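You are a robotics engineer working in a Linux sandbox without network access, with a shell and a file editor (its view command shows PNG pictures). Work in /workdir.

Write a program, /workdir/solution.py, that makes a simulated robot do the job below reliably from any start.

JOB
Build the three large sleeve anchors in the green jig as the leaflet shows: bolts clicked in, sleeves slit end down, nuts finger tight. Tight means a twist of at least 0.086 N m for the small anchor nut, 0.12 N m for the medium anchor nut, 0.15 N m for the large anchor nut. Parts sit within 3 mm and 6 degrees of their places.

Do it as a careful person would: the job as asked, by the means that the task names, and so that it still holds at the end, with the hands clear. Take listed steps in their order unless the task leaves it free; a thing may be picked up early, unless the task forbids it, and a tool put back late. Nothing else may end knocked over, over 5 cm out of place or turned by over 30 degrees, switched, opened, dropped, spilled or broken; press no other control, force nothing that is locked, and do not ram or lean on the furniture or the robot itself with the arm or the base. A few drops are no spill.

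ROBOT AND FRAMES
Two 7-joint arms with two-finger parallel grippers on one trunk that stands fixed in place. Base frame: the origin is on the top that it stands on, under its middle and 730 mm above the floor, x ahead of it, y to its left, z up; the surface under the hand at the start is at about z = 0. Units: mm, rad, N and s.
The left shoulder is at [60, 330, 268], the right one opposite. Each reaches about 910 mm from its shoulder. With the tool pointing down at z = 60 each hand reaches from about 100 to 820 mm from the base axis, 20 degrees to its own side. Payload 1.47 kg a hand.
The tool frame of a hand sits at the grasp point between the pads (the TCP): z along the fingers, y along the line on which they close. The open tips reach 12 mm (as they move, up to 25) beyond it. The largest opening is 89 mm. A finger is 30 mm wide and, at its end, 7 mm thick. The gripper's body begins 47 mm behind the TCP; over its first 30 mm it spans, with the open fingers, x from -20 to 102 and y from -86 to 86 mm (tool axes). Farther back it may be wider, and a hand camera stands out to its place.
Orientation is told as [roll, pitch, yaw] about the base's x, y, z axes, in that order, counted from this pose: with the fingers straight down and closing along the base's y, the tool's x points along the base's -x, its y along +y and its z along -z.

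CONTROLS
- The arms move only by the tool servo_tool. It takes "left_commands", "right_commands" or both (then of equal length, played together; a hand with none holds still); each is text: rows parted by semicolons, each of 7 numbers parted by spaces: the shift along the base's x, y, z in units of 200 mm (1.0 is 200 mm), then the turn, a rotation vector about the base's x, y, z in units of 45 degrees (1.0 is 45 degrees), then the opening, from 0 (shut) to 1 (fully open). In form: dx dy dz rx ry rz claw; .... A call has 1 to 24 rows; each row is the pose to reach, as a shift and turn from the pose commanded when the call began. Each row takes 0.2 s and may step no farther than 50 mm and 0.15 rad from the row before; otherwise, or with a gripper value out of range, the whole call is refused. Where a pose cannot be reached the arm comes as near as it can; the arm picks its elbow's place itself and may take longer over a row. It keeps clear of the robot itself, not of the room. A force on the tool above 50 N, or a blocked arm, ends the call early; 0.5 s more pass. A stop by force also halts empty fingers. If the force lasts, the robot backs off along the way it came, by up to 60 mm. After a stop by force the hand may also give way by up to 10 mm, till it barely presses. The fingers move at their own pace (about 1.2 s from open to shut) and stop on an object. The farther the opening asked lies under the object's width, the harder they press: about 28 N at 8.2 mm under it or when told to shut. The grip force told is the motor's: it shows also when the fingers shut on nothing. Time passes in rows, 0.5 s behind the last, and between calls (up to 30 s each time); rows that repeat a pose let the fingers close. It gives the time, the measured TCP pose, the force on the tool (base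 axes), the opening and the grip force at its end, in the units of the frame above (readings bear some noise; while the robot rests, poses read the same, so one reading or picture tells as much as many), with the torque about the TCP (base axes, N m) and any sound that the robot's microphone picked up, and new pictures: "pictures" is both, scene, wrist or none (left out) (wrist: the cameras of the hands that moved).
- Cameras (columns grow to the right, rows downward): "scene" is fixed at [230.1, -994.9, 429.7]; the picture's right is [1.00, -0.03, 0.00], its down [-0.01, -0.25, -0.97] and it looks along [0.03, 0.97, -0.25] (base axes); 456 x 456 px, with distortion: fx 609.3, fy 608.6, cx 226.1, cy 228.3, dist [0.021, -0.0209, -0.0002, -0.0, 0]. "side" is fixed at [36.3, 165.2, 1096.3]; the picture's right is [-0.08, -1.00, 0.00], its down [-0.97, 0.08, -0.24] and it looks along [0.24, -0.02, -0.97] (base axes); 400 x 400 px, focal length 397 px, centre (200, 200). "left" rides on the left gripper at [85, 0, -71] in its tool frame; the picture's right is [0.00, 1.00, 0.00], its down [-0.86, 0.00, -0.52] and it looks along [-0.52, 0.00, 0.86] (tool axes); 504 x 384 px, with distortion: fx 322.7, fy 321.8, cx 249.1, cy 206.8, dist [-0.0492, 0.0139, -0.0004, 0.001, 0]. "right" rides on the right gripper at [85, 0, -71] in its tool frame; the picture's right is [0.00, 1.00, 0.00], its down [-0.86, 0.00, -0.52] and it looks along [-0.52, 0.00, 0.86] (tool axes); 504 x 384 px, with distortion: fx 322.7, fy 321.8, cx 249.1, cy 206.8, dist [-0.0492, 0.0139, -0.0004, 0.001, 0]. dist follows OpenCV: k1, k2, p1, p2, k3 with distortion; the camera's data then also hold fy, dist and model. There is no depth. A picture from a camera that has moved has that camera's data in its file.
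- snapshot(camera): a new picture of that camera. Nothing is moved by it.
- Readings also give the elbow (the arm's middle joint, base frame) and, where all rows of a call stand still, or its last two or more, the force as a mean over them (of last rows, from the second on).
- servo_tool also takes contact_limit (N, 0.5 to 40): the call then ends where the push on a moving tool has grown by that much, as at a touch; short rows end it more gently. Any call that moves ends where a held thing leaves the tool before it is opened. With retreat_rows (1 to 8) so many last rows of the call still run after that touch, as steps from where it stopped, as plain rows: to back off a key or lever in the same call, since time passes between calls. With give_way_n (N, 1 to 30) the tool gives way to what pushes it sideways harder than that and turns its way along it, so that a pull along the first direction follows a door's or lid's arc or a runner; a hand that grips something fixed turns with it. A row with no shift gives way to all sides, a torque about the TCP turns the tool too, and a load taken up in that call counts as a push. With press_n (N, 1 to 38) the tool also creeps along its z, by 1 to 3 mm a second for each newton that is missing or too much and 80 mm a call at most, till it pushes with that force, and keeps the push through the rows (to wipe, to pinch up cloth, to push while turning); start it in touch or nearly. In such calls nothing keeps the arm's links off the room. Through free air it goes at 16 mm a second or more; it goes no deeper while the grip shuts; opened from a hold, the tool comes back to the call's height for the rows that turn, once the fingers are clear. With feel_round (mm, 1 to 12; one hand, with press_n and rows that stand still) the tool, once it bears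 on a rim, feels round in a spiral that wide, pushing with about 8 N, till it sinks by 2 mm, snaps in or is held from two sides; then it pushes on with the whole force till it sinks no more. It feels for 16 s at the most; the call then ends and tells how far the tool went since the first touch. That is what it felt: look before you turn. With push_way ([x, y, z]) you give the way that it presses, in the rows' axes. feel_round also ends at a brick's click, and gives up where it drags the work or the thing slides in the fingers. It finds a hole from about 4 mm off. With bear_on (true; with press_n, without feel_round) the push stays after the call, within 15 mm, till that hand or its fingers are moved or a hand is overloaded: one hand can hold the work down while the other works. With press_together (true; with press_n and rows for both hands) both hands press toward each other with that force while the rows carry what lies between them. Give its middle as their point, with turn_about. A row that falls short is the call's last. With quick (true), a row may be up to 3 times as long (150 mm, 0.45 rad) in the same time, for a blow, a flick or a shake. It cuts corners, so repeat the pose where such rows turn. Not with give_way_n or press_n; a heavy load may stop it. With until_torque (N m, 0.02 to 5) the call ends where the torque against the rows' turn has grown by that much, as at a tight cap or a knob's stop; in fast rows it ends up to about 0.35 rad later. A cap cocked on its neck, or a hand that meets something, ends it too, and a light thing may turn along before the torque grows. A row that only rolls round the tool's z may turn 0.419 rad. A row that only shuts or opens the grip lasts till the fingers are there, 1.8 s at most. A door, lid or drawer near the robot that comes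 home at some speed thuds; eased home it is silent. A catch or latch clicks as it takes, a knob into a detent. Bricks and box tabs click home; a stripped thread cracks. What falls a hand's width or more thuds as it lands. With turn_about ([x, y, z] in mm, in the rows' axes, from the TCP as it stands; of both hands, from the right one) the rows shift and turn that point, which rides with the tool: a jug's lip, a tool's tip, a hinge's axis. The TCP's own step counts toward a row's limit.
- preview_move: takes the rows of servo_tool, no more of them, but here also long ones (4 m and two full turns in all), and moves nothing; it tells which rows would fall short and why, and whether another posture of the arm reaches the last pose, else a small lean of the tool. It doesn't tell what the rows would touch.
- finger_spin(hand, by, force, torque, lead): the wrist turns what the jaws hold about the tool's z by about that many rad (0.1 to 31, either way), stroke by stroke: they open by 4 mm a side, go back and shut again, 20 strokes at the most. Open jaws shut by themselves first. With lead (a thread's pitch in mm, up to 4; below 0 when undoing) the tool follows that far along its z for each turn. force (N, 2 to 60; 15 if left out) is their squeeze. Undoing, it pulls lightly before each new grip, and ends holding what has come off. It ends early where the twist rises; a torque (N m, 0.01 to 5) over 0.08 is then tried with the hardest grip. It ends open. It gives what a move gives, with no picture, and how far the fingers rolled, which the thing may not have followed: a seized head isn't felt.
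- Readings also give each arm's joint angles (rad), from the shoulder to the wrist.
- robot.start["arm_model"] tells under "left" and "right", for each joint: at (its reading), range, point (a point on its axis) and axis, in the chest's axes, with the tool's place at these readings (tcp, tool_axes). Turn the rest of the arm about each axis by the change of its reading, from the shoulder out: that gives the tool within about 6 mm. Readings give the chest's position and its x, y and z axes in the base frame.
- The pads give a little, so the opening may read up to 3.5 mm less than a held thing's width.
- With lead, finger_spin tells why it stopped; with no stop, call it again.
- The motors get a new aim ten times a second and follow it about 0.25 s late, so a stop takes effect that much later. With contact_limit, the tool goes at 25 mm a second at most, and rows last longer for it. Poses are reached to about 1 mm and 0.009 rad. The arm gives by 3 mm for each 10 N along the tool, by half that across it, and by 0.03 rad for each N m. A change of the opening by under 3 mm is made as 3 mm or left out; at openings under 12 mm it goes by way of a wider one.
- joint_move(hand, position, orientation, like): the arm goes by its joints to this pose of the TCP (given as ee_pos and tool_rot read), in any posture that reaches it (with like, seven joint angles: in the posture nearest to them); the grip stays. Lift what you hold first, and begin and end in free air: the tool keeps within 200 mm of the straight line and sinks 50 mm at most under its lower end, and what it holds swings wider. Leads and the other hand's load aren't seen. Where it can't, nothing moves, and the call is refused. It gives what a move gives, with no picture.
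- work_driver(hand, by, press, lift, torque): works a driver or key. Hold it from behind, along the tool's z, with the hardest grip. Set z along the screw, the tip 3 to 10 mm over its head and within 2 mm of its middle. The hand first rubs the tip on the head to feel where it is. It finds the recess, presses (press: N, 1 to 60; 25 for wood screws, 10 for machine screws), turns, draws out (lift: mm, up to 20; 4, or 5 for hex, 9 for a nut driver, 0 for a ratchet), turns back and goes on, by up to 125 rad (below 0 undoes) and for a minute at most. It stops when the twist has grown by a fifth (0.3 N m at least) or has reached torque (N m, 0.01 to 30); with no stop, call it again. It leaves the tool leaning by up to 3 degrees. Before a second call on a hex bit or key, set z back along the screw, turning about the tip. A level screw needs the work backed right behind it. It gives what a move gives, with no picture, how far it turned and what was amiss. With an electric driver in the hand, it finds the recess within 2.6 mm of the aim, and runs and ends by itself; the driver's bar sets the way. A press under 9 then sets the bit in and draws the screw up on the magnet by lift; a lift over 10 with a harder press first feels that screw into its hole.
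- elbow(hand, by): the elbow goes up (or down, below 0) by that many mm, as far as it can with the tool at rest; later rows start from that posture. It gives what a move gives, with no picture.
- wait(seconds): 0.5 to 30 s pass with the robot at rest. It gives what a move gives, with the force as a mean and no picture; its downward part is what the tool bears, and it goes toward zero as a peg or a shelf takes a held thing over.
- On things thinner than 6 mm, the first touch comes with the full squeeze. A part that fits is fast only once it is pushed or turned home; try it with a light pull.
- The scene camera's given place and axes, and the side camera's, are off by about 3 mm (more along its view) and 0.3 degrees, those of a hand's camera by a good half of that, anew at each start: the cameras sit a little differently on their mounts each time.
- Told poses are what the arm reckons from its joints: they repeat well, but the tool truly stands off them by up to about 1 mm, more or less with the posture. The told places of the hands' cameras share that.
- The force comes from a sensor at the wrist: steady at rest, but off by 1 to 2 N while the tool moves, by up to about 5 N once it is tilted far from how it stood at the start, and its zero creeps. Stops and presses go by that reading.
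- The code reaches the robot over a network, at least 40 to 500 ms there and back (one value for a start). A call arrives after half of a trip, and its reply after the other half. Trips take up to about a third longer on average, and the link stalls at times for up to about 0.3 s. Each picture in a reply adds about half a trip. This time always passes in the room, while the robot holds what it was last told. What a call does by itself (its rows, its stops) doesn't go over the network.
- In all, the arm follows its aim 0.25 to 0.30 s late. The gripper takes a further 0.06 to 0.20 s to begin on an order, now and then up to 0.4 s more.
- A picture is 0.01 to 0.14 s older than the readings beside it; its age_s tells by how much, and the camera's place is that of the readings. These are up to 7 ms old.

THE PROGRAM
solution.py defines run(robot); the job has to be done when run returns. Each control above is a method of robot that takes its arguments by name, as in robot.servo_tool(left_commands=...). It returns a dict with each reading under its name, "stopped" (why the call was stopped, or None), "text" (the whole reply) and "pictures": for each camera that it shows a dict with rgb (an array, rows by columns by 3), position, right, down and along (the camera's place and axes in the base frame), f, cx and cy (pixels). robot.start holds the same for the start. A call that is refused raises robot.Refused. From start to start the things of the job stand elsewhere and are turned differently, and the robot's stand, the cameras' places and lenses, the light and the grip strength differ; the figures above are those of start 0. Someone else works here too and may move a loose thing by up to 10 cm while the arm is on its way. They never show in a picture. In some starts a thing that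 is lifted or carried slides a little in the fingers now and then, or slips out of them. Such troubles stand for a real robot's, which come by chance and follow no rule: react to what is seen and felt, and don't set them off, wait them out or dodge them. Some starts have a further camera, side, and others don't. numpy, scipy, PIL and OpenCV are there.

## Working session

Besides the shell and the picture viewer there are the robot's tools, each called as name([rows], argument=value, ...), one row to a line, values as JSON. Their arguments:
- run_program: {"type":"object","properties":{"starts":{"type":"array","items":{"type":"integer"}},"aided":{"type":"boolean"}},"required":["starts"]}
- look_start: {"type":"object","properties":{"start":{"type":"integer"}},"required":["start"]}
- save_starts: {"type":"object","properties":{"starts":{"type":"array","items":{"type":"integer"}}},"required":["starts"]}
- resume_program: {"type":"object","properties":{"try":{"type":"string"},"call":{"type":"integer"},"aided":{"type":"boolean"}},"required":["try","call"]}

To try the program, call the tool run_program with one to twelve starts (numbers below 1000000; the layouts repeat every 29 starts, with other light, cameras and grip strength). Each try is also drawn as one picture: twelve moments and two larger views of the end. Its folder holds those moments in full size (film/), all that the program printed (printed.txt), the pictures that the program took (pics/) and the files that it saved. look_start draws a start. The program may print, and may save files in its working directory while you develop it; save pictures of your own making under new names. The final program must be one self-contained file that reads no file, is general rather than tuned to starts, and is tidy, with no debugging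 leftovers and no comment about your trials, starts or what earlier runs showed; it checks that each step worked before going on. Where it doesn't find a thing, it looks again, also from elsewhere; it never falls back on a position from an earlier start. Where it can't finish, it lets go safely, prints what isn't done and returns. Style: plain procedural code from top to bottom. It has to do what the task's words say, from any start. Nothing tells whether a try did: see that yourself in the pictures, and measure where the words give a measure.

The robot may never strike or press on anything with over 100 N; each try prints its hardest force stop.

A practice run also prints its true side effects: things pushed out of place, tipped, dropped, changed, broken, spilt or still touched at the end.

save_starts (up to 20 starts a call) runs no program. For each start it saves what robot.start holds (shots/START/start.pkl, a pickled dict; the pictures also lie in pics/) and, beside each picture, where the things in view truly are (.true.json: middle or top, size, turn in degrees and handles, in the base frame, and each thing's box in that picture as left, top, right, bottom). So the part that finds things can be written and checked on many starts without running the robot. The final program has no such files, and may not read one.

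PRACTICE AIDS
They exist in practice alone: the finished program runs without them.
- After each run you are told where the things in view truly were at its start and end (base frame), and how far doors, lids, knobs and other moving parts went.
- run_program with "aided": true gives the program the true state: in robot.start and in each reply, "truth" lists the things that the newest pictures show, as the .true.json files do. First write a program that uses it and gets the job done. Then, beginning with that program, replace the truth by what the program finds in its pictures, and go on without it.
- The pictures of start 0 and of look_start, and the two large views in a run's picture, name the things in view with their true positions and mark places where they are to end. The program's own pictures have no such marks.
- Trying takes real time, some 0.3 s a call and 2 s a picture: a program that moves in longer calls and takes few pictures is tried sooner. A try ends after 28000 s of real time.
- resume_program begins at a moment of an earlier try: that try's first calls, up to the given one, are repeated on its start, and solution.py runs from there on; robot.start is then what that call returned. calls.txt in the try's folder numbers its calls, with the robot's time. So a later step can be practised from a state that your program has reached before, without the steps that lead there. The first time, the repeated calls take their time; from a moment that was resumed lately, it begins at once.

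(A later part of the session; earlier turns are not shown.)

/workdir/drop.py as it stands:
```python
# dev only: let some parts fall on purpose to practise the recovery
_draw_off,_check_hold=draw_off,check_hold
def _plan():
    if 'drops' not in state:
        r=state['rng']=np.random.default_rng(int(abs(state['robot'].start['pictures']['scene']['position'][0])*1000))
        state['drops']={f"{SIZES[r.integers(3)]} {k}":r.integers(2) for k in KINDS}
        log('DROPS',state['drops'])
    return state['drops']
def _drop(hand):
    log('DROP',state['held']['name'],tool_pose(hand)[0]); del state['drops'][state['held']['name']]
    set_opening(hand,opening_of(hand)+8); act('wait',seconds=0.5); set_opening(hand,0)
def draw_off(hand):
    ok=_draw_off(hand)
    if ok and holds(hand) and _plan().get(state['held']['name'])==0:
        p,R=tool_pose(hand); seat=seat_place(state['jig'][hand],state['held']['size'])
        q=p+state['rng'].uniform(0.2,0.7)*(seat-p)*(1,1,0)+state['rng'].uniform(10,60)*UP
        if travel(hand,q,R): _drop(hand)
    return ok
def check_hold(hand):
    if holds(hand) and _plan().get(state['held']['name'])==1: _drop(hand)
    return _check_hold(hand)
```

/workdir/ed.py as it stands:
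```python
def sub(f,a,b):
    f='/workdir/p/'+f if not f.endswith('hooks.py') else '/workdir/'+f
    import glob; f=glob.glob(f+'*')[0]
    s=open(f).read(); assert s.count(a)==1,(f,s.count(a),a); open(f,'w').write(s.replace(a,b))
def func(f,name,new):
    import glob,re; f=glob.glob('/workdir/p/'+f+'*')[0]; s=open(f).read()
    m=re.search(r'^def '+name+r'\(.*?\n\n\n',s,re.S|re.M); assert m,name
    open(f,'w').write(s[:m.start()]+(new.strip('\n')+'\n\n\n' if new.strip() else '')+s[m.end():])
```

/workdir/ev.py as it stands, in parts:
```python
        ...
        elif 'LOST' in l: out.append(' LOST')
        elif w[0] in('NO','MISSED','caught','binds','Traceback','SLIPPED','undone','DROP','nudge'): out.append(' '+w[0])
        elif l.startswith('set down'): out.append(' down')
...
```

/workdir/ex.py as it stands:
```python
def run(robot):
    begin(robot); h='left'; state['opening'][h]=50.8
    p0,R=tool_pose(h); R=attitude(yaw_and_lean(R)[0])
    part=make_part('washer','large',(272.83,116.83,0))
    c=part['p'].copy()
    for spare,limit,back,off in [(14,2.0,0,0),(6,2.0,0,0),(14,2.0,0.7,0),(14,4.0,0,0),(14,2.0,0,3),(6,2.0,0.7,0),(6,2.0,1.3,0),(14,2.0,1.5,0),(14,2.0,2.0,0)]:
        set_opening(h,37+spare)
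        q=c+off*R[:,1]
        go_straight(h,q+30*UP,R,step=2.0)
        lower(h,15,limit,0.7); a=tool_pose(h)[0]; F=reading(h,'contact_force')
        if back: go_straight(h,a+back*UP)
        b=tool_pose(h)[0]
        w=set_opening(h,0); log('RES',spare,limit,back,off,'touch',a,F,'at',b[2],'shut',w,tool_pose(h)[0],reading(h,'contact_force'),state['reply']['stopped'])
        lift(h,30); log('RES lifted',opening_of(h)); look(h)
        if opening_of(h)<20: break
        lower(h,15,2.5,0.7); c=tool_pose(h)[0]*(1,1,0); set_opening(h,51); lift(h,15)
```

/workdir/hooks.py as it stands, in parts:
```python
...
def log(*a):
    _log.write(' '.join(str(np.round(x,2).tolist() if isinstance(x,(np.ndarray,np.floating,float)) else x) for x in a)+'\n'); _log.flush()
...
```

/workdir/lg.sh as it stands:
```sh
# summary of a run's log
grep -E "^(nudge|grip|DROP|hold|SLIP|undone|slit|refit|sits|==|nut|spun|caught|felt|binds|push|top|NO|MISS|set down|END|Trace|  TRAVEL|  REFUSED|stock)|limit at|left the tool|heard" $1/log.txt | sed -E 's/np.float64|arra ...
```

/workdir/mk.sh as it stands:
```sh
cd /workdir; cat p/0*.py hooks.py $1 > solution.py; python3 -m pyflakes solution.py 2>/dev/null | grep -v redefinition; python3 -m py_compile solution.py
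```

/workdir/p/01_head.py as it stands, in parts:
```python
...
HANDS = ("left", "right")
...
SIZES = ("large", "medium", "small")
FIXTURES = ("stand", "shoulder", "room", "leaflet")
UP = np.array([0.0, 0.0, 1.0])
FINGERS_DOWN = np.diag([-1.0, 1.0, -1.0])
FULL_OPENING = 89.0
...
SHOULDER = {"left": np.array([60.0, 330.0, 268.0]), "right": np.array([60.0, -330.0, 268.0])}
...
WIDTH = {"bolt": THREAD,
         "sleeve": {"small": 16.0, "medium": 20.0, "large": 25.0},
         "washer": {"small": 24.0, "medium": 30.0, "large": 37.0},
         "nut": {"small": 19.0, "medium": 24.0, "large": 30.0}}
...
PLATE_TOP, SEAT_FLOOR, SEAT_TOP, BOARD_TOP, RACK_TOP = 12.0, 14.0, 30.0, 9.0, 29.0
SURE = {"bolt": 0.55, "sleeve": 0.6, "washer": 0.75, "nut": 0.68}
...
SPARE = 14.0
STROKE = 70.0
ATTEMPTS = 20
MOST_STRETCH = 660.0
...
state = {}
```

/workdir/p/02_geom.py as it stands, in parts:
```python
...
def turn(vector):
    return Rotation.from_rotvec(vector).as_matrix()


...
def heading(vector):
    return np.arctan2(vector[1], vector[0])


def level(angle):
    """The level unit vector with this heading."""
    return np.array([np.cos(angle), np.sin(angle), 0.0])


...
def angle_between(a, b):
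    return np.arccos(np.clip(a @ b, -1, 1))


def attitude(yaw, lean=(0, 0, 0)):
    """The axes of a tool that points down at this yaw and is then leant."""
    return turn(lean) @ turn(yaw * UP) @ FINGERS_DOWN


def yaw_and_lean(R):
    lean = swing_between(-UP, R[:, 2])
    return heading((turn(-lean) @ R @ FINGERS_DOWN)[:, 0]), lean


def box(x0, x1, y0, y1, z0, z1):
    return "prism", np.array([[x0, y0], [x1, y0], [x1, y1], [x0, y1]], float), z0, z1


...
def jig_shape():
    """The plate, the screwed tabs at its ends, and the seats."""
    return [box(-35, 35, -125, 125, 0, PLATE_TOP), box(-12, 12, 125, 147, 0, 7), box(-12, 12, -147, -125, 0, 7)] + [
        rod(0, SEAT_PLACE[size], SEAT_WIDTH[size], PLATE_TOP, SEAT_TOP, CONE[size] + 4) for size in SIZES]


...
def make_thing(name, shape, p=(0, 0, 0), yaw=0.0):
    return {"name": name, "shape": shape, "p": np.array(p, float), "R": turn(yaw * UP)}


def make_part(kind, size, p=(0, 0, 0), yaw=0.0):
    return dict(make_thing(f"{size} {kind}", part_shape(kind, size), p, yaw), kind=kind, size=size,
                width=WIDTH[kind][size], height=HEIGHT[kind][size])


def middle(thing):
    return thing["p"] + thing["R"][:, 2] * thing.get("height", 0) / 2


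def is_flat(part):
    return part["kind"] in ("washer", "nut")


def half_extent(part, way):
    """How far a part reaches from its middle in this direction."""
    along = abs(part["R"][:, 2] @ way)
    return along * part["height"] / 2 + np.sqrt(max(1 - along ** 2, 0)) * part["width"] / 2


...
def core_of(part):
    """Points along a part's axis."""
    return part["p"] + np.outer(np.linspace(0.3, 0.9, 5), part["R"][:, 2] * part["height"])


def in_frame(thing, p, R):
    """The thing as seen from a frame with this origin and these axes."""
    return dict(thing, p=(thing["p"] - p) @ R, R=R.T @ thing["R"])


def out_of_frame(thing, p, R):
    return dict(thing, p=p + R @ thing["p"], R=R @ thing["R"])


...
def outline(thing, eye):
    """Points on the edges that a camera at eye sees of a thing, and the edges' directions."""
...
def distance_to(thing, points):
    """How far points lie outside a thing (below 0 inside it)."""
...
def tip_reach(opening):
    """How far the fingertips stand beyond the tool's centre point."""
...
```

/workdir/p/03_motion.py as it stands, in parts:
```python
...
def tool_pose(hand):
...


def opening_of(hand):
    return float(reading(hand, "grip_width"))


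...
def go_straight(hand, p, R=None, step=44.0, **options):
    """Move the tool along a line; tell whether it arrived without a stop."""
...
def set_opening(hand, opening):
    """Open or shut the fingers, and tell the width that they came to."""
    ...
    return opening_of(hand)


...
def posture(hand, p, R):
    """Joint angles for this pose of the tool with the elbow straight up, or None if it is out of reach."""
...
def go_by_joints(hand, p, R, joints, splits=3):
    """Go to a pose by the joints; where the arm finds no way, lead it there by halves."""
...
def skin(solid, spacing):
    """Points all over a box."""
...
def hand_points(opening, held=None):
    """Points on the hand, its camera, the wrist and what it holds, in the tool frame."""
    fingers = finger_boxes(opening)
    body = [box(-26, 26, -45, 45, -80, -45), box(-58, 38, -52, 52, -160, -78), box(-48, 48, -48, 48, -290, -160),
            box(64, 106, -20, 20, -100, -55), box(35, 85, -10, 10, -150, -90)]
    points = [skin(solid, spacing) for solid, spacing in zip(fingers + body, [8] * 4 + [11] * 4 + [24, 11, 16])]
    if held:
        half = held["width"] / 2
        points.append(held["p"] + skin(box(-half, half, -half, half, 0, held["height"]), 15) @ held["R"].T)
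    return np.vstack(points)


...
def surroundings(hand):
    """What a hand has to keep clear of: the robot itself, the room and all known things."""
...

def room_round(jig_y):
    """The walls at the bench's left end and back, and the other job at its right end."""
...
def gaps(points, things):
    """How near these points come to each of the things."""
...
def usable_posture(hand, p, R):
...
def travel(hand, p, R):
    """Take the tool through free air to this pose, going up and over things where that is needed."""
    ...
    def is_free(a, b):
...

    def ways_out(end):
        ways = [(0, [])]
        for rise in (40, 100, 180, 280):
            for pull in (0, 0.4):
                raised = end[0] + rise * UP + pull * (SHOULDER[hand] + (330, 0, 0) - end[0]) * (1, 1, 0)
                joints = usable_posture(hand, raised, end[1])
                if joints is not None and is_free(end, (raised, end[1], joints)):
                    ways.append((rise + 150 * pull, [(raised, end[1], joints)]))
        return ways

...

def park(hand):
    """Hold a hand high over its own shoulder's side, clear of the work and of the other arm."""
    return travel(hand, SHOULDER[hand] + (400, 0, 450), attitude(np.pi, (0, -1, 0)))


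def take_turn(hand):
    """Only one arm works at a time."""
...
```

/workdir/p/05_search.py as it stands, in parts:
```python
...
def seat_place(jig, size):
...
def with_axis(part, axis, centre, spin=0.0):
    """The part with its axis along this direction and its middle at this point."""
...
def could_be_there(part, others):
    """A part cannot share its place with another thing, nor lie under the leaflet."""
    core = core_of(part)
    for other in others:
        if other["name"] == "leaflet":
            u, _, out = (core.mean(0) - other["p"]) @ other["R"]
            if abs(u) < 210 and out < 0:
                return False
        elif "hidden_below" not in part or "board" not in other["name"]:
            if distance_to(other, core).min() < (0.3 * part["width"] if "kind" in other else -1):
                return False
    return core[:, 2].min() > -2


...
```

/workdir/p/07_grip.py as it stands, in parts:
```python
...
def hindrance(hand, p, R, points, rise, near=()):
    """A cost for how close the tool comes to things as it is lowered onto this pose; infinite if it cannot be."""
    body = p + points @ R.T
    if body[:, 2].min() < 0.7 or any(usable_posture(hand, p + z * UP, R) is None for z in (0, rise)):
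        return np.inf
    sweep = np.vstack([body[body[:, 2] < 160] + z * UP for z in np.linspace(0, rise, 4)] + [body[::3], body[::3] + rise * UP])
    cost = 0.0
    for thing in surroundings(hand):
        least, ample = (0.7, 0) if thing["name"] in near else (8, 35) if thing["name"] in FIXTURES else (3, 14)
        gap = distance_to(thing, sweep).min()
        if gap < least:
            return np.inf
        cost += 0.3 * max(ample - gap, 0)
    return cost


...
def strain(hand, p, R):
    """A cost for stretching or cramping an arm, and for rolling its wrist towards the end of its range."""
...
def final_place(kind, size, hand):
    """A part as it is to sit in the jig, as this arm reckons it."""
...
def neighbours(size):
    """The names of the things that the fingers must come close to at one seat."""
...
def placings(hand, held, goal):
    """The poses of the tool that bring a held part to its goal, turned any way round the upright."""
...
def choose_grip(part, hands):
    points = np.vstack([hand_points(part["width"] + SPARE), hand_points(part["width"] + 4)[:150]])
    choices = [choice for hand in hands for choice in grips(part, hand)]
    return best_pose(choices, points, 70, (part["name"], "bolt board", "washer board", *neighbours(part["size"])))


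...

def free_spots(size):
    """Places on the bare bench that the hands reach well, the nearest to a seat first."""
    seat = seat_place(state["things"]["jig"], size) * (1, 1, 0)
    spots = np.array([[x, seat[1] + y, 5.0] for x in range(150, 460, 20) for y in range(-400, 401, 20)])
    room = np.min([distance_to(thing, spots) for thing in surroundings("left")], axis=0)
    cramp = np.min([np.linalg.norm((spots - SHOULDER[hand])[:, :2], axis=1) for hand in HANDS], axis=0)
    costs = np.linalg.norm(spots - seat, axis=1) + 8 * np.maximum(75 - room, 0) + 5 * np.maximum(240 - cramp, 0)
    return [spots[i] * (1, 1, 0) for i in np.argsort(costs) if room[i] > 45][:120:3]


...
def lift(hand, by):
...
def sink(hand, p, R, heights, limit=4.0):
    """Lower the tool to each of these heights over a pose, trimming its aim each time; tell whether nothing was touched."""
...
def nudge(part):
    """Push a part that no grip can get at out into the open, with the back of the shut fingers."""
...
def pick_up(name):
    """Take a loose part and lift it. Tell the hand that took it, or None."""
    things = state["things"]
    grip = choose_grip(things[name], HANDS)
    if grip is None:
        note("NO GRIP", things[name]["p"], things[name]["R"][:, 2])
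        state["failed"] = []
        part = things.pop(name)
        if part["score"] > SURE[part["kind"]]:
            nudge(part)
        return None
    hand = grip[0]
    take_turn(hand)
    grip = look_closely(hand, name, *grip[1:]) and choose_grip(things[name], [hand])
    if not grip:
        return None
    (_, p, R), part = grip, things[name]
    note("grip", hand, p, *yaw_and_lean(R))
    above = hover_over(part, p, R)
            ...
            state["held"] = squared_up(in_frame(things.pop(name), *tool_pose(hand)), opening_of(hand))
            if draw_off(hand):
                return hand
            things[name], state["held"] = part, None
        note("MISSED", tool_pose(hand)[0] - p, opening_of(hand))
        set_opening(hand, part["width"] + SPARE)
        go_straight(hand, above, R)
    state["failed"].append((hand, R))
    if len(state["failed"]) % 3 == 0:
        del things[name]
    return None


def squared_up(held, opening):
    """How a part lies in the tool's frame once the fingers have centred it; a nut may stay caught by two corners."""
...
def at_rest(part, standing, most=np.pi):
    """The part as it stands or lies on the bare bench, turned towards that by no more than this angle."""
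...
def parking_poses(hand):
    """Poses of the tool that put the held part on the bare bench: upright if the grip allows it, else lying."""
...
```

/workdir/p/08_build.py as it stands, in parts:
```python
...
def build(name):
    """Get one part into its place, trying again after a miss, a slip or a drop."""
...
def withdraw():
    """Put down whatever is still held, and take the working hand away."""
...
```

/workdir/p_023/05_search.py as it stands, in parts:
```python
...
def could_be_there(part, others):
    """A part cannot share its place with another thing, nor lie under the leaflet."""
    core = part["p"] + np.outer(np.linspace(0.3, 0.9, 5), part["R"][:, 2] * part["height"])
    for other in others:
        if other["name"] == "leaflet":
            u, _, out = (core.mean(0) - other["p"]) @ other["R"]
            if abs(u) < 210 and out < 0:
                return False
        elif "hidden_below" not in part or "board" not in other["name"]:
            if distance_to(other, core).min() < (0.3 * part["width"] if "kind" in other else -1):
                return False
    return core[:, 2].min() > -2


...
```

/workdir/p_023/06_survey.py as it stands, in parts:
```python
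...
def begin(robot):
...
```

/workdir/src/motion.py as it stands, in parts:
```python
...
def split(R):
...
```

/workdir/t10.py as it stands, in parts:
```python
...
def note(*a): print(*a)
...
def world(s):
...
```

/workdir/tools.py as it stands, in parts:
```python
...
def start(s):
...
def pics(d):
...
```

```bash
cd /workdir && python3 - <<'E'
from ed import *
sub('01','STROKE = 70.0\n','')
sub('01','FIXTURES = ("stand", "shoulder", "room", "leaflet")\n','FIXTURES = ("stand", "shoulder", "room", "leaflet")\nBASES = ("jig", "bolt board", "washer board")\n')
func('02','core_of','')
sub('05','''    core = core_of(part)
''','''    core = part["p"] + np.outer(np.linspace(0.3, 0.9, 5), part["R"][:, 2] * part["height"])
''')
func('07','free_spots','''
def crowding(spots):
    """A cost for how hemmed in these places are by things or by an arm's foot, and the room round each."""
    room = np.min([distance_to(thing, spots) for thing in surroundings("left")], axis=0)
    cramp = np.min([np.linalg.norm((spots - SHOULDER[hand])[:, :2], axis=1) for hand in HANDS], axis=0)
    return 8 * np.maximum(75 - room, 0) + 5 * np.maximum(240 - cramp, 0), room


def free_spots(size):
    """Places on the bare bench that the hands reach well, the nearest to a seat first."""
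    seat = seat_place(state["things"]["jig"], size) * (1, 1, 0)
    spots = np.array([[x, seat[1] + y, 5.0] for x in range(150, 460, 20) for y in range(-400, 401, 20)])
    costs, room = crowding(spots)
    return [spots[i] * (1, 1, 0) for i in np.argsort(costs + np.linalg.norm(spots - seat, axis=1)) if room[i] > 45][:120:3]
''')
func('07','nudge','''
def drag_strokes(part):
    """Strokes (hand, start, axes, shift) of the shut fingertips on a part that would draw it into the open."""
    fingers, things = hand_points(0), surroundings("left")
    choices = []
    for hand, yaw, pitch, place in product(HANDS, np.arange(12) * np.pi / 6, (0, 0.3, -0.3, 0.6, -0.6, 0.85, -0.85), (0, -0.3, 0.3)):
        R = attitude(yaw, pitch * level(yaw + np.pi / 2))
        crest = middle(part) + place * part["height"] * part["R"][:, 2] + min(half_extent(part, UP), part["width"] / 2) * UP
        p = crest - R @ (15 * np.sign(pitch), 0, tip_reach(0))
        choices.append((strain(hand, p, R) + 3 * abs(pitch) + 5 * abs(place) + hindrance(hand, p, R, fingers, 50, BASES), hand, p, R))
    choices = sorted((choice for choice in choices if choice[0] < np.inf), key=lambda choice: choice[0])
    edges = outline(part, middle(part) + 1e4 * UP)[0]
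    least = np.minimum(gaps(edges, things), 0) - 1.5
    shifts = np.array([length * level(angle) for length in (45, 90) for angle in np.arange(24) * np.pi / 12])
    for shift in shifts[np.argsort(crowding(middle(part) + shifts)[0], kind="stable")]:
        if (gaps(np.vstack([edges + k * shift for k in np.linspace(0, 1, 10)]), things) > least).all():
            behind = -0.2 * part["width"] * level(heading(shift))
            for _, hand, p, R in choices:
                if all(hindrance(hand, p + step, R, fingers, 50, BASES) < np.inf for step in (shift, shift / 2, behind)):
                    yield hand, p + behind, R, shift
                    break


def give_up_grip(name):
    """Count a part as lost, so that it is looked for anew. One that lies loose is first drawn to a better place."""
    part = state["things"].pop(name)
    lies = (is_flat(part) or abs(part["R"][2, 2]) < 0.7) and middle(part)[2] - half_extent(part, UP) < PLATE_TOP + 3
    for hand, p, R, shift in drag_strokes(part) if lies and part["score"] > SURE[part["kind"]] else ():
        note("drag", hand, p, shift, *yaw_and_lean(R))
        take_turn(hand)
        set_opening(hand, 0)
        if travel(hand, p + 40 * UP, R):
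            sink(hand, p, R, (8, -8), 2.0)
            go_straight(hand, tool_pose(hand)[0] + shift, R, step=4.0, press_n=4.0, push_way=[0, 0, -1])
            lift(hand, 50)
            return
''')
sub('07','''        part = things.pop(name)
        if part["score"] > SURE[part["kind"]]:
            nudge(part)
''','''        give_up_grip(name)
''')
sub('07','''    if len(state["failed"]) % 3 == 0:
        del things[name]
''','''    if len(state["failed"]) % 3 == 0:
        give_up_grip(name)
''')
sub('07','(part["name"], "bolt board", "washer board", *neighbours(part["size"]))','(part["name"], *BASES, *neighbours(part["size"]))')
sub('03','''    body = [box(-26, 26, -45, 45, -80, -45), box(-58, 38, -52, 52, -160, -78), box(-48, 48, -48, 48, -290, -160),
            box(64, 106, -20, 20, -100, -55), box(35, 85, -10, 10, -150, -90)]
    points = [skin(solid, spacing) for solid, spacing in zip(fingers + body, [8] * 4 + [11] * 4 + [24, 11, 16])]
''','''    knuckles = box(-12, 12, -66 - opening / 8, 66 + opening / 8, -85, -42)
    body = [box(-26, 26, -45, 45, -80, -45), box(-58, 38, -52, 52, -160, -78), box(-48, 48, -48, 48, -290, -160),
            box(64, 106, -20, 20, -100, -55), box(35, 85, -10, 10, -150, -90), knuckles]
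    points = [skin(solid, spacing) for solid, spacing in zip(fingers + body, [8] * 4 + [11] * 4 + [24, 11, 16, 12])]
''')
s=open('p/03_motion.py').read()
a=s.index('    def ways_out(end):'); b=s.index('def park(hand)')
s=s[:a]+'''    def ways_out(end, roundabout):
        inward = 0.4 * (SHOULDER[hand] + (330, 0, 0) - end[0]) * (1, 1, 0)
        steps = [(rise * UP + pull * inward, 0.0) for rise in (40, 100, 180, 280) for pull in (0, 1)]
        if roundabout:
            steps += [(rise * UP + 90 * level(angle), roll) for rise in (100, 200) for angle in range(6) for roll in (0, -1.5, 1.5)]
        ways = [(0, [])]
        for shift, roll in steps:
            stop = (end[0] + shift, turn(roll * UP) @ end[1])
            stop += (usable_posture(hand, *stop),)
            if stop[2] is not None and is_free(end, stop):
                ways.append((shift[2] + 60 * (shift[:2].any() + abs(roll)), [stop]))
        return ways

    end = (p, R, goal)
    if is_free(start, end):
        return go_by_joints(hand, *end)
    for roundabout in (False, True):
        pairs = product(ways_out(start, roundabout), ways_out(end, roundabout))
        for (_, up), (_, down) in sorted(pairs, key=lambda pair: pair[0][0] + pair[1][0]):
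            if is_free((up or [start])[0], (down or [end])[0]):
                return all(go_by_joints(hand, *stop) for stop in up + down + [end])
    return False


'''+s[b:]
open('p/03_motion.py','w').write(s)
E
cat > t19.py <<'E'
from t10 import *
def place(th,names):
    for n in names:
        z,k=n.split(); th[n]=final_place(k,z,'left'); state['built'].add(n)
B=[f'{z} bolt' for z in SIZES]; S=[f'{z} sleeve' for z in SIZES]
def tang(size,c):
    c=np.array([*c,WIDTH['sleeve'][size]/2]); o=min([np.zeros(3),np.array([60,330,0.]),np.array([60,-330,0.])],key=lambda o:np.linalg.norm(o-c))
    return with_axis(make_part('sleeve',size),level(heading(c-o)+np.pi/2),c)
cases=[(26,B,tang('large',(85,-34))),(1,B,tang('medium',(134,320))),(1,B,tang('small',(110,275))),(26,B,tang('large',(100,-265))),(26,B,tang('small',(62,5))),
 (4,B+S[:2],with_axis(make_part('sleeve','small'),np.array([-0.22,0.975,0]),(134,324,8))),
 (1,B+S,make_part('washer','small',(207,402,0))),
 (8,B[:1],with_axis(make_part('bolt','medium'),np.array([-0.83,-0.555,-0.04]),(179,383,9))),
 (10,B+S+['large washer'],make_part('washer','medium',(276,-10,14))),
 (3,B+S+['large washer','medium washer','small washer','large nut','medium nut'],make_part('nut','small',(272,24,13)))]
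for s,built,p in cases:
    th=world(s); place(th,built); th[p['name']]=p
    t=time.time(); g=choose_grip(p,HANDS); del th[p['name']]
    d=next(drag_strokes(p),None)
    print(s,p['name'],middle(p).round(),'grip',g and (g[0],g[1].round()),'drag',d and (d[0],d[1].round(),np.round(yaw_and_lean(d[2])[0],1),yaw_and_lean(d[2])[1].round(2),d[3].round(), 'low',(d[1]+hand_points(0)@d[2].T)[:,2].min().round(1)),round(time.time()-t))
# travel from behind the mast
th=world(26); place(th,B); del th['large sleeve']
R=attitude(1.77); p=np.array([-49.3,-112.2,87.7]); j=posture('right',p,R)
state['reply']={'right_ee_pos':p,'right_tool_rot':[0,0,1.77],'right_grip_width':24.7,'right_joint angles':j}
state['held']=in_frame(with_axis(make_part('sleeve','large'),level(1.77),(-49,-112,72.5)),p,R)
travel.__globals__['go_by_joints']=lambda h,p,R,j:print('  go',p.round(),round(yaw_and_lean(R)[0],1),j.round(1)) or True
for q,y in (([170.0,-98.84,57.21],-1.57),([432.96,-219.63,57.21],-2.09)):
    t=time.time(); print(travel('right',np.array(q),attitude(y)),round(time.time()-t))
E
python3 t19.py | sed 's/array//g; s/np.float64//g; s/  */ /g'
```

```text
26 large sleeve [ 85. -34. 12.] grip None drag ('right', ([102., -34., 44.]), (3.1), ([ 0. , 0.3, -0. ]), ([45., 0., 0.]), 'low', (16.1)) 5
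1 medium sleeve [134. 320. 10.] grip None drag ('left', ([148., 360., 32.]), (-2.1), ([-0.52, 0.3 , 0. ]), ([45., 78., 0.]), 'low', (3.1)) 2
1 small sleeve [110. 275. 8.] grip None drag None 1
26 large sleeve [ 100. -265. 13.] grip None drag ('right', ([ 117., -254., 37.]), (-1.6), ([-0.6, 0. , 0. ]), ([78., 45., 0.]), 'low', (8.1)) 3
26 small sleeve [62. 5. 8.] grip None drag None 2
4 small sleeve [134. 324. 8.] grip None drag None 1
1 small washer [207. 402. 2.] grip None drag None 1
8 medium bolt [179. 383. 9.] grip None drag None 2
10 medium washer [276. -10. 16.] grip None drag None 46
3 small nut [272. 24. 18.] grip ('right', ([272., 18., 44.])) drag ('left', ([254., 25., 42.]), (3.1), ([-0. , -0.3, 0. ]), ([-87., -23., 0.]), 'low', (14.1)) 10
 go [ -24. -199. 188.] -3.0 [ 2.1 -1.3 0. 3. 0. 1.5 2. ]
 go [170. -99. 57.] -1.6 [ 1.1 -0.4 0. 3. 0. 0.5 -0.4]
True 4
 go [ -24. -199. 188.] -3.0 [ 2.1 -1.3 0. 3. 0. 1.5 2. ]
 go [ 433. -220. 157.] -2.1 [ 0.3 -0.2 0. 2.4 0. 0.9 -0.8]
 go [ 433. -220. 57.] -2.1 [ 0.3 0.1 0. 2.5 0. 0.5 -0.8]
True 5
```

```bash
cd /workdir && sed -i 's/p = crest - R @ (15 \* np.sign(pitch), 0, tip_reach(0))/p = crest - R @ (-15 * np.sign(pitch), 0, tip_reach(0))/' p/07_grip.py && python3 t19.py | sed 's/array//g; s/np.float64//g; s/  */ /g' | head -10
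```

```text
26 large sleeve [ 85. -34. 12.] grip None drag ('right', ([ 79., -57., 52.]), (3.1), ([ 0. , 0.85, -0. ]), ([45., 0., 0.]), 'low', (9.1)) 4
1 medium sleeve [134. 320. 10.] grip None drag ('left', ([138., 345., 47.]), (-2.1), ([-0.74, 0.43, 0. ]), ([64., 64., 0.]), 'low', (4.1)) 2
1 small sleeve [110. 275. 8.] grip None drag None 2
26 large sleeve [ 100. -265. 13.] grip None drag ('right', ([ 117., -272., 52.]), (-1.6), ([-0.85, 0. , 0. ]), ([78., 45., 0.]), 'low', (9.1)) 3
26 small sleeve [62. 5. 8.] grip None drag None 2
4 small sleeve [134. 324. 8.] grip None drag ('left', ([136., 304., 45.]), (2.1), ([ 0.52, 0.3 , -0. ]), ([39., 22., 0.]), 'low', (16.0)) 2
1 small washer [207. 402. 2.] grip None drag ('left', ([198., 394., 31.]), (-2.6), ([-0.15, 0.26, 0. ]), ([45., 78., 0.]), 'low', (3.0)) 2
8 medium bolt [179. 383. 9.] grip None drag ('left', ([196., 395., 46.]), (-2.6), ([-0.15, 0.26, 0. ]), ([39., 22., 0.]), 'low', (18.3)) 2
10 medium washer [276. -10. 16.] grip None drag None 53
3 small nut [272. 24. 18.] grip ('right', ([272., 18., 44.])) drag ('left', ([273., 21., 52.]), (3.1), ([-0. , -0.6, 0. ]), ([-64., 64., 0.]), 'low', (23.0)) 13
```

```bash
cd /workdir && python3 - <<'E'
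from ed import *
sub('07','''    if body[:, 2].min() < 0.7 or any(''','''    if (body[:, 2] - 8 * (points[:, 2] < -40)).min() < 0.7 or any(''')
sub('07','''        choices.append((strain(hand, p, R) + 3 * abs(pitch) + 5 * abs(place) + hindrance(hand, p, R, fingers, 50, BASES), hand, p, R))
''','''        if (p + fingers @ R.T)[:, 2].min() > crest[2] - 1:
            cost = strain(hand, p, R) + 3 * abs(pitch) + 5 * abs(place)
            choices.append((cost + hindrance(hand, p, R, fingers, 50, BASES), hand, p, R))
''')
E
cat > t22.py <<'E'
from t10 import *
def place(th,names):
    for n in names:
        z,k=n.split(); th[n]=final_place(k,z,'left'); state['built'].add(n)
B=[f'{z} bolt' for z in SIZES]; S=[f'{z} sleeve' for z in SIZES]
th=world(10); place(th,B+S+['large washer']); part=make_part('washer','medium',(276,-10,14)); del th[part['name']]
fingers,things=hand_points(0),surroundings('left')
for hand,yaw,pitch in product(['right'],np.arange(12)*np.pi/6,(0,0.3,-0.3,0.6,-0.6,0.85,-0.85)):
    R=attitude(yaw,pitch*level(yaw+np.pi/2)); crest=middle(part)+1.5*UP; p=crest-R@(-15*np.sign(pitch),0,tip_reach(0))
    h=hindrance(hand,p,R,fingers,50,BASES)
    if h<np.inf: print(round(yaw,1),pitch,round(h,1),[round(hindrance(hand,p+np.array(s),R,fingers,50,BASES),1) for s in ((6,0,0),(-45,0,0),(-39,-22,0))])
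edges=outline(part,middle(part)+1e4*UP)[0]; print([(t['name'],round(g,1)) for t,g in zip(things,gaps(edges,things)) if g<20])
E
python3 t22.py| sed 's/array//g; s/np.float64//g; s/  */ /g'
```

```text
0.0 -0.6 12.1 [inf, (8.0), (6.2)]
3.1 0.6 11.9 [inf, (8.0), (7.0)]
[('jig', (-0.6)), ('medium bolt', (7.6)), ('medium sleeve', (17.1))]
```

```bash
cd /workdir && python3 - <<'E'
from ed import *
sub('07','''            behind = -0.2 * part["width"] * level(heading(shift))
            for _, hand, p, R in choices:
                if all(hindrance(hand, p + step, R, fingers, 50, BASES) < np.inf for step in (shift, shift / 2, behind)):
                    yield hand, p + behind, R, shift
                    break
''','''            for back, (_, hand, p, R) in product((0.2, 0), choices[:15]):
                p = p - back * part["width"] * level(heading(shift))
                if all(hindrance(hand, p + k * shift, R, fingers, 50, BASES) < np.inf for k in (0, 1, 0.5)):
                    yield hand, p, R, shift
                    break
''')
E
python3 t19.py | sed 's/array//g; s/np.float64//g; s/  */ /g' | head -10;  python3 t10.py $(seq 0 13) $(seq 15 28) 2>&1 | grep -v "^slit"
```

```text
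26 large sleeve [ 85. -34. 12.] grip None drag ('right', ([ 78., -61., 52.]), (-0.5), ([ 0.43, 0.74, -0. ]), ([45., 0., 0.]), 'low', (25.0)) 4
1 medium sleeve [134. 320. 10.] grip None drag None 2
1 small sleeve [110. 275. 8.] grip None drag None 2
26 large sleeve [ 100. -265. 13.] grip None drag ('right', ([ 122., -278., 54.]), (3.1), ([ 0. , 0.6, -0. ]), ([78., 45., 0.]), 'low', (25.0)) 3
26 small sleeve [62. 5. 8.] grip None drag None 2
4 small sleeve [134. 324. 8.] grip None drag ('left', ([139., 306., 45.]), (2.1), ([ 0.52, 0.3 , -0. ]), ([43., 12., 0.]), 'low', (16.0)) 2
1 small washer [207. 402. 2.] grip None drag ('left', ([205., 399., 32.]), (1.6), ([-0.6, 0. , 0. ]), ([45., 78., 0.]), 'low', (3.0)) 2
8 medium bolt [179. 383. 9.] grip None drag ('left', ([196., 395., 46.]), (-2.6), ([-0.15, 0.26, 0. ]), ([39., 22., 0.]), 'low', (18.3)) 2
10 medium washer [276. -10. 16.] grip None drag ('right', ([275., -10., 46.]), (3.1), ([-0. , -0.6, 0. ]), ([-45., 0., 0.]), 'low', (17.0)) 46
3 small nut [272. 24. 18.] grip ('right', ([272., 18., 44.])) drag ('left', ([273., 21., 52.]), (3.1), ([-0. , -0.6, 0. ]), ([-64., 64., 0.]), 'low', (23.0)) 13
0 L L L L L L[ss p0.15] L L L L! L L 4s
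1 L L L L L[ms p0.30] L L L L L R L 7s
2 R L L R L[ms p0.30] L[ss p0.65]! R[lw p0.15] R R R R! R 25s
3 L L L L L[ms p0.30] L R R R R R! R! 6s
4 L L L L L[ms p0.30] L[ss p0.30] L L L R L L 9s
5 L L L L L[ms p0.30] L L L L L L[mn p0.30]! L 9s
6 L L L L L[ms p0.78]!NOPARK L[ss p0.30] L L L L L L 3s
7 L L L L L L[ss p0.30] R L L R[ln p0.30]! L L[sn p0.30]! 11s
8 L L L L[ls p0.30] L[ms p1.57]! L L L L R L! L! 5s
9 L L L L L L[ss p0.30] R R R R! R R 6s
10 L L L L L L R R R R R[mn p0.15]! L 5s
11 L L L L[ls p0.50] L L R[lw p0.15] L R R R L 4s
12 L L L L L[ms p0.30] L R R R R[ln p0.15]! R R 7s
13 R R R L[ls p0.78]! L L R R R R[ln p0.50]! R! R 5s
15 L L L L L[ms p1.57]! L L L L L L! L[sn p0.15]! 11s
16 L L L L L[ms p0.30] L L L L L L L[sn p0.30]! 9s
17 L L L L L[ms p0.78]!NOPARK L L L L L! L L! 6s
18 L L L[sb p0.15] L L L[ss p1.57]! R R R R[ln p0.15]! R R 5s
19 L L L L L R[ss p0.78]!NOPARK R R R R R R 3s
20 L L L L L[ms p0.15] L R R R R[ln p0.30]! R[mn p0.15]! R 14s
21 L L L L L L[ss p0.30] R[lw p0.15] L R[sw p0.15] R R[mn p0.30]! R 7s
22 L L L L[ls p0.15] L L[ss p0.15] L L L R[ln p0.30]! L L 8s
23 L L L L[ls p0.15] L[ms p0.30] L R R R R[ln p0.30]! L R[sn p0.50]! 9s
24 R R R R[ls p0.15] R L R R R R R R 11s
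25 L L L L[ls p0.50] L L R R R R[ln p0.30]! R L 7s
26 L L L L L L[ss p0.50] R R R R R[mn p0.50]! R 7s
27 L L L L L L L L L L! R L 6s
28 L L L L[ls p0.50] L L R R R R[ln p0.15]! R R 7s
```

```bash
cd /workdir && cat > t23.py <<'E'
from t10 import *
for s,n in ((6,'medium sleeve'),(17,'medium sleeve'),(19,'small sleeve'),(13,'large sleeve'),(8,'medium sleeve')):
    th=world(s)
    for z in SIZES: th[f'{z} bolt']=final_place('bolt',z,'left'); state['built'].add(f'{z} bolt')
    p=th[n]; h,P,R=choose_grip(p,HANDS); held=squared_up(in_frame(p,P,R),p['width']); del th[n]; state['held']=held
    points=hand_points(held['width']+SPARE)
    hanging=out_of_frame(held,-FINGERS_DOWN@middle(held),FINGERS_DOWN); standing=angle_between(hanging['R'][:,2],UP)<0.95
    r=at_rest(hanging,standing); _,_,q,Q=placings(h,held,r)[0]
    b=q+points@Q.T
    print(s,'mid',middle(held).round(),'axis',held['R'][:,2].round(2),'grip body low',(P+points@R.T)[points[:,2]<-40,2].min().round(),'park: tips',b[points[:,2]>-40,2].min().round(),'body',b[points[:,2]<-40,2].min().round(), next(parking_poses(h),None) is not None)
E
python3 t23.py
```

```text
6 mid [-10.   0.  21.] axis [-0.7  -0.   -0.71] grip body low 38.0 park: tips 15.0 body 8.0 False
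17 mid [-10.   0.  18.] axis [-0.7  -0.   -0.71] grip body low 42.0 park: tips 13.0 body 6.0 False
19 mid [-10.   0.  24.] axis [-0.7   0.   -0.71] grip body low 43.0 park: tips 11.0 body 3.0 False
13 mid [-10.   0.  15.] axis [-0.7   0.   -0.71] grip body low 41.0 park: tips 17.0 body 9.0 True
8 mid [-10.   0.  21.] axis [0.71 0.   0.7 ] grip body low 39.0 park: tips 4.0 body 46.0 True
```

```bash
cd /workdir && python3 - <<'E'
from ed import *
sub('07','''    if (body[:, 2] - 8 * (points[:, 2] < -40)).min() < 0.7 or any(''','''    if body[:, 2].min() < 0.7 or any(''')
sub('07','(0, -0.3, 0.3)):','(0, -0.4, 0.4)):')
E
python3 t19.py | sed 's/array//g; s/np.float64//g; s/  */ /g' | head -10;  python3 t10.py 6 17 19 2>&1 | grep -v "^slit"; sed -i "s/'DROP','nudge')/'DROP','drag')/" ev.py; sed -i 's/(nudge|/(drag|/' lg.sh; sh mk.sh drop.py
```

```text
26 large sleeve [ 85. -34. 12.] grip None drag ('left', ([ 69., -65., 54.]), (2.6), ([ 0.3 , 0.52, -0. ]), ([45., 0., 0.]), 'low', (25.0)) 4
1 medium sleeve [134. 320. 10.] grip None drag None 3
1 small sleeve [110. 275. 8.] grip None drag None 2
26 large sleeve [ 100. -265. 13.] grip None drag ('right', ([ 67., -249., 54.]), (-1.0), ([-0.52, -0.3 , 0. ]), ([78., 45., 0.]), 'low', (25.0)) 3
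26 small sleeve [62. 5. 8.] grip None drag None 3
4 small sleeve [134. 324. 8.] grip None drag ('left', ([137., 301., 45.]), (2.1), ([ 0.52, 0.3 , -0. ]), ([ 43., -12., 0.]), 'low', (16.0)) 2
1 small washer [207. 402. 2.] grip None drag ('left', ([205., 399., 32.]), (1.6), ([-0.6, 0. , 0. ]), ([45., 78., 0.]), 'low', (3.0)) 2
8 medium bolt [179. 383. 9.] grip None drag ('left', ([208., 399., 47.]), (1.0), ([-0.26, 0.15, 0. ]), ([39., 22., 0.]), 'low', (18.7)) 2
10 medium washer [276. -10. 16.] grip None drag ('right', ([275., -10., 46.]), (3.1), ([-0. , -0.6, 0. ]), ([-45., 0., 0.]), 'low', (17.0)) 53
3 small nut [272. 24. 18.] grip ('right', ([272., 18., 44.])) drag ('left', ([273., 21., 52.]), (3.1), ([-0. , -0.6, 0. ]), ([-64., 64., 0.]), 'low', (23.0)) 14
6 L L L L L[ms p0.78]! L[ss p0.30] L L L L L L 4s
17 L L L L L[ms p0.78]! L L L L L! L L! 6s
19 L L L L L R[ss p0.78]! R R R R R R 4s
```

```bash
cd /workdir && python3 - <<'E'
from ed import *
s=open('p/07_grip.py').read()
a=s.index('    for hand, yaw, pitch, place in product(HANDS'); b=s.index('    choices = sorted((choice for choice in choices if choice[0] < np.inf)')
s=s[:a]+'''    for yaw, side, lean in product(np.arange(12) * np.pi / 6, np.arange(4) * np.pi / 2, (0.05, 0.3, 0.55, 0.7, 0.85)):
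        R = attitude(yaw, lean * level(yaw + side))
        heights = fingers @ R[2]
        lowest = fingers[heights < heights.min() + 0.1].mean(0)
        for hand, place in product(HANDS, (0,) if is_flat(part) else (0, -0.4, 0.4)) if lowest[2] > 0 else ():
            p = middle(part) + place * part["height"] * part["R"][:, 2] + rise * UP - R @ lowest
            choices.append((strain(hand, p, R) + 3 * lean + 5 * abs(place) + hindrance(hand, p, R, fingers, 50, BASES), hand, p, R))
'''+s[b:]
s=s.replace('''    fingers, things = hand_points(0), surroundings("left")
    choices = []
''','''    fingers, things = hand_points(0), surroundings("left")
    choices, rise = [], min(half_extent(part, UP), part["width"] / 2)
''')
open('p/07_grip.py','w').write(s)
E
python3 t19.py | sed 's/array//g; s/np.float64//g; s/  */ /g' | head -10; sh mk.sh drop.py
```

```text
26 large sleeve [ 85. -34. 12.] grip None drag ('right', ([ 75., -76., 50.]), (2.1), ([-0.04, -0.02, 0. ]), ([45., 0., 0.]), 'low', (25.0)) 7
1 medium sleeve [134. 320. 10.] grip None drag ('left', ([130., 285., 48.]), (2.1), ([ 0.61, 0.35, -0. ]), ([45., 78., 0.]), 'low', (20.0)) 4
1 small sleeve [110. 275. 8.] grip None drag ('left', ([117., 269., 40.]), (-2.6), ([ 0.61, 0.35, -0. ]), ([-45., -78., 0.]), 'low', (16.0)) 3
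26 large sleeve [ 100. -265. 13.] grip None drag ('right', ([ 101., -259., 49.]), (2.6), ([-0.61, 0.35, 0. ]), ([78., 45., 0.]), 'low', (25.0)) 5
26 small sleeve [62. 5. 8.] grip None drag None 5
4 small sleeve [134. 324. 8.] grip None drag ('left', ([142., 295., 40.]), (0.5), ([ 0.61, 0.35, -0. ]), ([ 64., -64., 0.]), 'low', (16.0)) 4
1 small washer [207. 402. 2.] grip None drag ('left', ([205., 404., 28.]), (-0.0), ([-0.55, 0. , 0. ]), ([45., 78., 0.]), 'low', (3.0)) 2
8 medium bolt [179. 383. 9.] grip None drag ('left', ([176., 388., 42.]), (3.1), ([-0.55, 0. , 0. ]), ([39., 22., 0.]), 'low', (17.0)) 4
10 medium washer [276. -10. 16.] grip None drag ('right', ([272., -10., 45.]), (3.1), ([-0. , -0.7, 0. ]), ([-45., -78., 0.]), 'low', (17.0)) 48
3 small nut [272. 24. 18.] grip ('right', ([272., 18., 44.])) drag ('right', ([267., 28., 47.]), (-2.1), ([-0.35, -0.61, 0. ]), ([-87., 23., 0.]), 'low', (23.0)) 12
```

```bash
cd /workdir && python3 - <<'E'
import re,json
from tools import *
cfg={}
for s,jy,name in ((59,320,'small washer'),(62,320,'small sleeve'),(66,220,'medium bolt'),(68,20,'medium washer')):
    d=f'runs/025_start{s}'; L=open(d+'/log.txt').read().split('\n')
    i=max(k for k,l in enumerate(L) if l.startswith('DROP ')); j=next(k for k in range(i,len(L)) if L[k].startswith('=='))
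    l=next(L[k] for k in range(j,0,-1) if L[k].startswith('  #')); t=float(re.search(r' t (\S+)',l)[1])
    n=[x.split()[0] for x in open(d+'/calls.txt') if abs(float(x.split()[1])-t)<0.06]
    built=eval(next(l for l in L if l.startswith('END'))[4:].split(']')[0]+']')
    mount={c['hand']:c['mount'].tolist() for c in pics(d)}
    cfg[t]=(jy,name,built,mount,l.split()[2]); print(s,n,t,l[:60])
open('ex.py','w').write('CFG='+repr(cfg)+'''
def run(robot):
    begin(robot); jy,name,built,mount,h=CFG[min(CFG,key=lambda t:abs(t-robot.start['t']))]
    jig=make_thing('jig',jig_shape(),(290,jy,0)); state['room']=room_round(jy); state['things']['jig']=jig
    state['jig']={k:jig for k in HANDS}; state['mount']={k:np.array(v) for k,v in mount.items()}; state['opening']={k:opening_of(k) for k in HANDS}
    state['active']='left' if h=='l' else 'right'
    for n in built: z,k=n.split(); state['things'][n]=final_place(k,z,'left'); state['built'].add(n)
    state['surveys']=1
    try: build(name)
    except RuntimeError as e: print(e)
    withdraw()
''')
E
sh mk.sh ex.py
```

```text
59 ['596'] 1219.8   #596 servo_ l  t 1219.8 [256.2, 396.3, 152.8] [0.0, -0.005
62 ['447'] 876.4   #447 servo_ l  t 876.4 [259.8, 396.8, 183.7] [0.002, -0.50
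66 ['124'] 257.9   #124 servo_ l  t 257.9 [258.9, 390.5, 214.8] [0.0, -0.002,
68 ['562'] 1131.9   #563 servo_ r  t 1131.9 [273.1, -10.0, 168.2] [0.0, 0.002,
```

resume_program(try="025_start66", call=124)

```text
start 66: the program ran to its end; ended at 572 s after 140 calls; force stops 0; side effects: none; picture: runs/026_start66/film.png
truly, at the start (base frame, mm): small slit sleeve middle [473.0, 428.0, 29.0], turned -78.0 degrees; small anchor washer middle [289.0, -121.0, 19.0], turned -54.0 degrees; medium slit sleeve middle [240.0, 370.0, 10.0], turned -112.0 degrees; medium anchor washer middle [211.0, -14.0, 19.0], turned -54.0 degrees; large slit sleeve middle [213.0, 332.0, 41.0], turned 27.0 degrees; large anchor washer middle [250.0, -67.0, 19.0], turned -54.0 degrees; small cone bolt middle [263.0, 488.0, 54.0], turned -69.0 degrees; small anchor nut middle [369.0, 112.0, 5.0], turned 5.0 degrees; medium cone bolt middle [223.0, 590.0, 62.0], turned -69.0 degrees; medium anchor nut middle [175.0, 15.0, 12.0], turned 121.0 degrees; large cone bolt middle [243.0, 539.0, 69.0], turned -69.0 degrees; large anchor nut middle [394.0, -199.0, 8.0], turned 27.0 degrees; sleeve anchor leaflet middle [555.0, 113.0, 133.0], turned -88.0 degrees; nut and washer board middle [222.0, -88.0, 11.0], turned -54.0 degrees; bolt and sleeve board middle [210.0, 526.0, 15.0], turned -69.0 degrees
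truly, at the end (base frame, mm): small slit sleeve middle [473.0, 428.0, 29.0], turned -78.0 degrees; small anchor washer middle [289.0, -121.0, 19.0], turned -54.0 degrees; medium slit sleeve middle [237.0, 365.0, 10.0], turned -106.0 degrees; medium anchor washer middle [211.0, -14.0, 19.0], turned -54.0 degrees; large slit sleeve middle [213.0, 332.0, 41.0], turned 27.0 degrees; large anchor washer middle [250.0, -67.0, 19.0], turned -54.0 degrees; small cone bolt middle [263.0, 488.0, 54.0], turned -69.0 degrees; small anchor nut middle [369.0, 112.0, 5.0], turned 5.0 degrees; medium cone bolt middle [290.0, 220.0, 67.0], turned 63.0 degrees; medium anchor nut middle [175.0, 15.0, 12.0], turned 121.0 degrees; large cone bolt middle [290.0, 135.0, 74.0], turned -168.0 degrees; large anchor nut middle [394.0, -199.0, 8.0], turned 27.0 degrees
```

resume_program(try="025_start62", call=447)

```text
start 62: the program ran to its end; ended at 1994 s after 1117 calls; force stops 0; side effects: none; picture: runs/027_start62/film.png
truly, at the start (base frame, mm): small slit sleeve middle [208.0, 332.0, 29.0], turned 133.0 degrees; small anchor washer middle [187.0, -52.0, 19.0], turned -110.0 degrees; medium slit sleeve middle [183.0, 285.0, 35.0], turned -21.0 degrees; medium anchor washer middle [233.0, 72.0, 19.0], turned -110.0 degrees; large slit sleeve middle [449.0, 597.0, 41.0], turned -159.0 degrees; large anchor washer middle [210.0, 10.0, 19.0], turned -110.0 degrees; small cone bolt middle [221.0, 567.0, 54.0], turned -88.0 degrees; small anchor nut middle [350.0, 56.0, 5.0], turned -76.0 degrees; medium cone bolt middle [217.0, 677.0, 62.0], turned -88.0 degrees; medium anchor nut middle [177.0, 96.0, 15.0], turned 142.0 degrees; large cone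 bolt middle [219.0, 622.0, 69.0], turned -88.0 degrees; large anchor nut middle [198.0, 197.0, 8.0], turned 28.0 degrees; sleeve anchor leaflet middle [550.0, 325.0, 133.0], turned -95.0 degrees; bolt and sleeve board middle [184.0, 620.0, 15.0], turned -88.0 degrees; nut and washer board middle [177.0, 22.0, 11.0], turned -110.0 degrees
truly, at the end (base frame, mm): small slit sleeve middle [134.0, 324.0, 8.0], turned -166.0 degrees; small anchor washer middle [187.0, -52.0, 19.0], turned -110.0 degrees; medium slit sleeve middle [290.0, 320.0, 67.0], turned -21.0 degrees; medium anchor washer middle [233.0, 72.0, 19.0], turned -110.0 degrees; large slit sleeve middle [290.0, 235.0, 73.0], turned 140.0 degrees; large anchor washer middle [210.0, 10.0, 19.0], turned -110.0 degrees; small cone bolt middle [290.0, 405.0, 59.0], turned -130.0 degrees; small anchor nut middle [350.0, 56.0, 5.0], turned -76.0 degrees; medium cone bolt middle [290.0, 320.0, 67.0], turned 81.0 degrees; medium anchor nut middle [177.0, 96.0, 15.0], turned 142.0 degrees; large cone bolt middle [290.0, 235.0, 74.0], turned -176.0 degrees; large anchor nut middle [198.0, 197.0, 8.0], turned 28.0 degrees
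the small sleeve could not be put in its place
```

resume_program(try="025_start59", call=596)

```text
start 59: the program ran to its end; ended at 1480 s after 134 calls; force stops 0; side effects: none; picture: runs/028_start59/film.png
truly, at the start (base frame, mm): small slit sleeve middle [366.0, 354.0, 29.0], turned -35.0 degrees; small anchor washer middle [203.0, -20.0, 19.0], turned -99.0 degrees; medium slit sleeve middle [188.0, 393.0, 35.0], turned 90.0 degrees; medium anchor washer middle [224.0, 111.0, 19.0], turned -99.0 degrees; large slit sleeve middle [362.0, 447.0, 41.0], turned 149.0 degrees; large anchor washer middle [214.0, 46.0, 19.0], turned -99.0 degrees; small cone bolt middle [214.0, 566.0, 54.0], turned -117.0 degrees; small anchor nut middle [390.0, 297.0, 5.0], turned -120.0 degrees; medium cone bolt middle [265.0, 664.0, 62.0], turned -117.0 degrees; medium anchor nut middle [198.0, 263.0, 6.0], turned 61.0 degrees; large cone bolt middle [240.0, 615.0, 69.0], turned -117.0 degrees; large anchor nut middle [406.0, 168.0, 8.0], turned -129.0 degrees; sleeve anchor leaflet middle [580.0, 394.0, 133.0], turned -89.0 degrees; nut and washer board middle [179.0, 51.0, 11.0], turned -99.0 degrees; bolt and sleeve board middle [208.0, 631.0, 15.0], turned -117.0 degrees
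truly, at the end (base frame, mm): small slit sleeve middle [290.0, 406.0, 61.0], turned -21.0 degrees; small anchor washer middle [290.0, 405.0, 92.0], turned 65.0 degrees; medium slit sleeve middle [290.0, 320.0, 67.0], turned -44.0 degrees; medium anchor washer middle [289.0, 320.0, 104.0], turned -39.0 degrees; large slit sleeve middle [290.0, 235.0, 73.0], turned 120.0 degrees; large anchor washer middle [290.0, 234.0, 116.0], turned -54.0 degrees; small cone bolt middle [290.0, 405.0, 59.0], turned -162.0 degrees; small anchor nut middle [390.0, 297.0, 5.0], turned -120.0 degrees; medium cone bolt middle [290.0, 320.0, 67.0], turned -177.0 degrees; medium anchor nut middle [198.0, 263.0, 6.0], turned 61.0 degrees; large cone bolt middle [290.0, 235.0, 74.0], turned -139.0 degrees; large anchor nut middle [406.0, 168.0, 8.0], turned -129.0 degrees
```

resume_program(try="025_start68", call=562)

```text
start 68: the program ran to its end; ended at 1729 s after 258 calls; force stops 0; side effects: none; picture: runs/029_start68/film.png
truly, at the start (base frame, mm): small slit sleeve middle [453.0, 410.0, 29.0], turned -3.0 degrees; small anchor washer middle [389.0, -359.0, 19.0], turned -94.0 degrees; medium slit sleeve middle [388.0, 463.0, 35.0], turned 165.0 degrees; medium anchor washer middle [399.0, -227.0, 19.0], turned -94.0 degrees; large slit sleeve middle [153.0, 5.0, 41.0], turned -63.0 degrees; large anchor washer middle [394.0, -293.0, 19.0], turned -94.0 degrees; small cone bolt middle [281.0, 264.0, 54.0], turned -88.0 degrees; small anchor nut middle [168.0, 53.0, 5.0], turned -95.0 degrees; medium cone bolt middle [276.0, 374.0, 62.0], turned -88.0 degrees; medium anchor nut middle [112.0, -146.0, 6.0], turned 174.0 degrees; large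 cone bolt middle [278.0, 319.0, 69.0], turned -88.0 degrees; large anchor nut middle [397.0, -102.0, 8.0], turned 82.0 degrees; bolt and sleeve board middle [243.0, 317.0, 15.0], turned -88.0 degrees; sleeve anchor leaflet middle [587.0, 91.0, 133.0], turned -84.0 degrees; nut and washer board middle [359.0, -291.0, 11.0], turned -94.0 degrees
truly, at the end (base frame, mm): small slit sleeve middle [290.0, 106.0, 61.0], turned -62.0 degrees; small anchor washer middle [389.0, -359.0, 19.0], turned -94.0 degrees; medium slit sleeve middle [290.0, 21.0, 67.0], turned 90.0 degrees; medium anchor washer middle [290.0, 20.0, 104.0], turned -27.0 degrees; large slit sleeve middle [184.0, -184.0, 12.0], turned -16.0 degrees; large anchor washer middle [290.0, -65.0, 35.0], turned -64.0 degrees; small cone bolt middle [290.0, 105.0, 59.0], turned -118.0 degrees; small anchor nut middle [143.0, 46.0, 5.0], turned -106.0 degrees; medium cone bolt middle [290.0, 20.0, 67.0], turned -162.0 degrees; medium anchor nut middle [112.0, -146.0, 6.0], turned 174.0 degrees; large cone bolt middle [290.0, -65.0, 75.0], turned -71.0 degrees; large anchor nut middle [397.0, -102.0, 8.0], turned 82.0 degrees
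```

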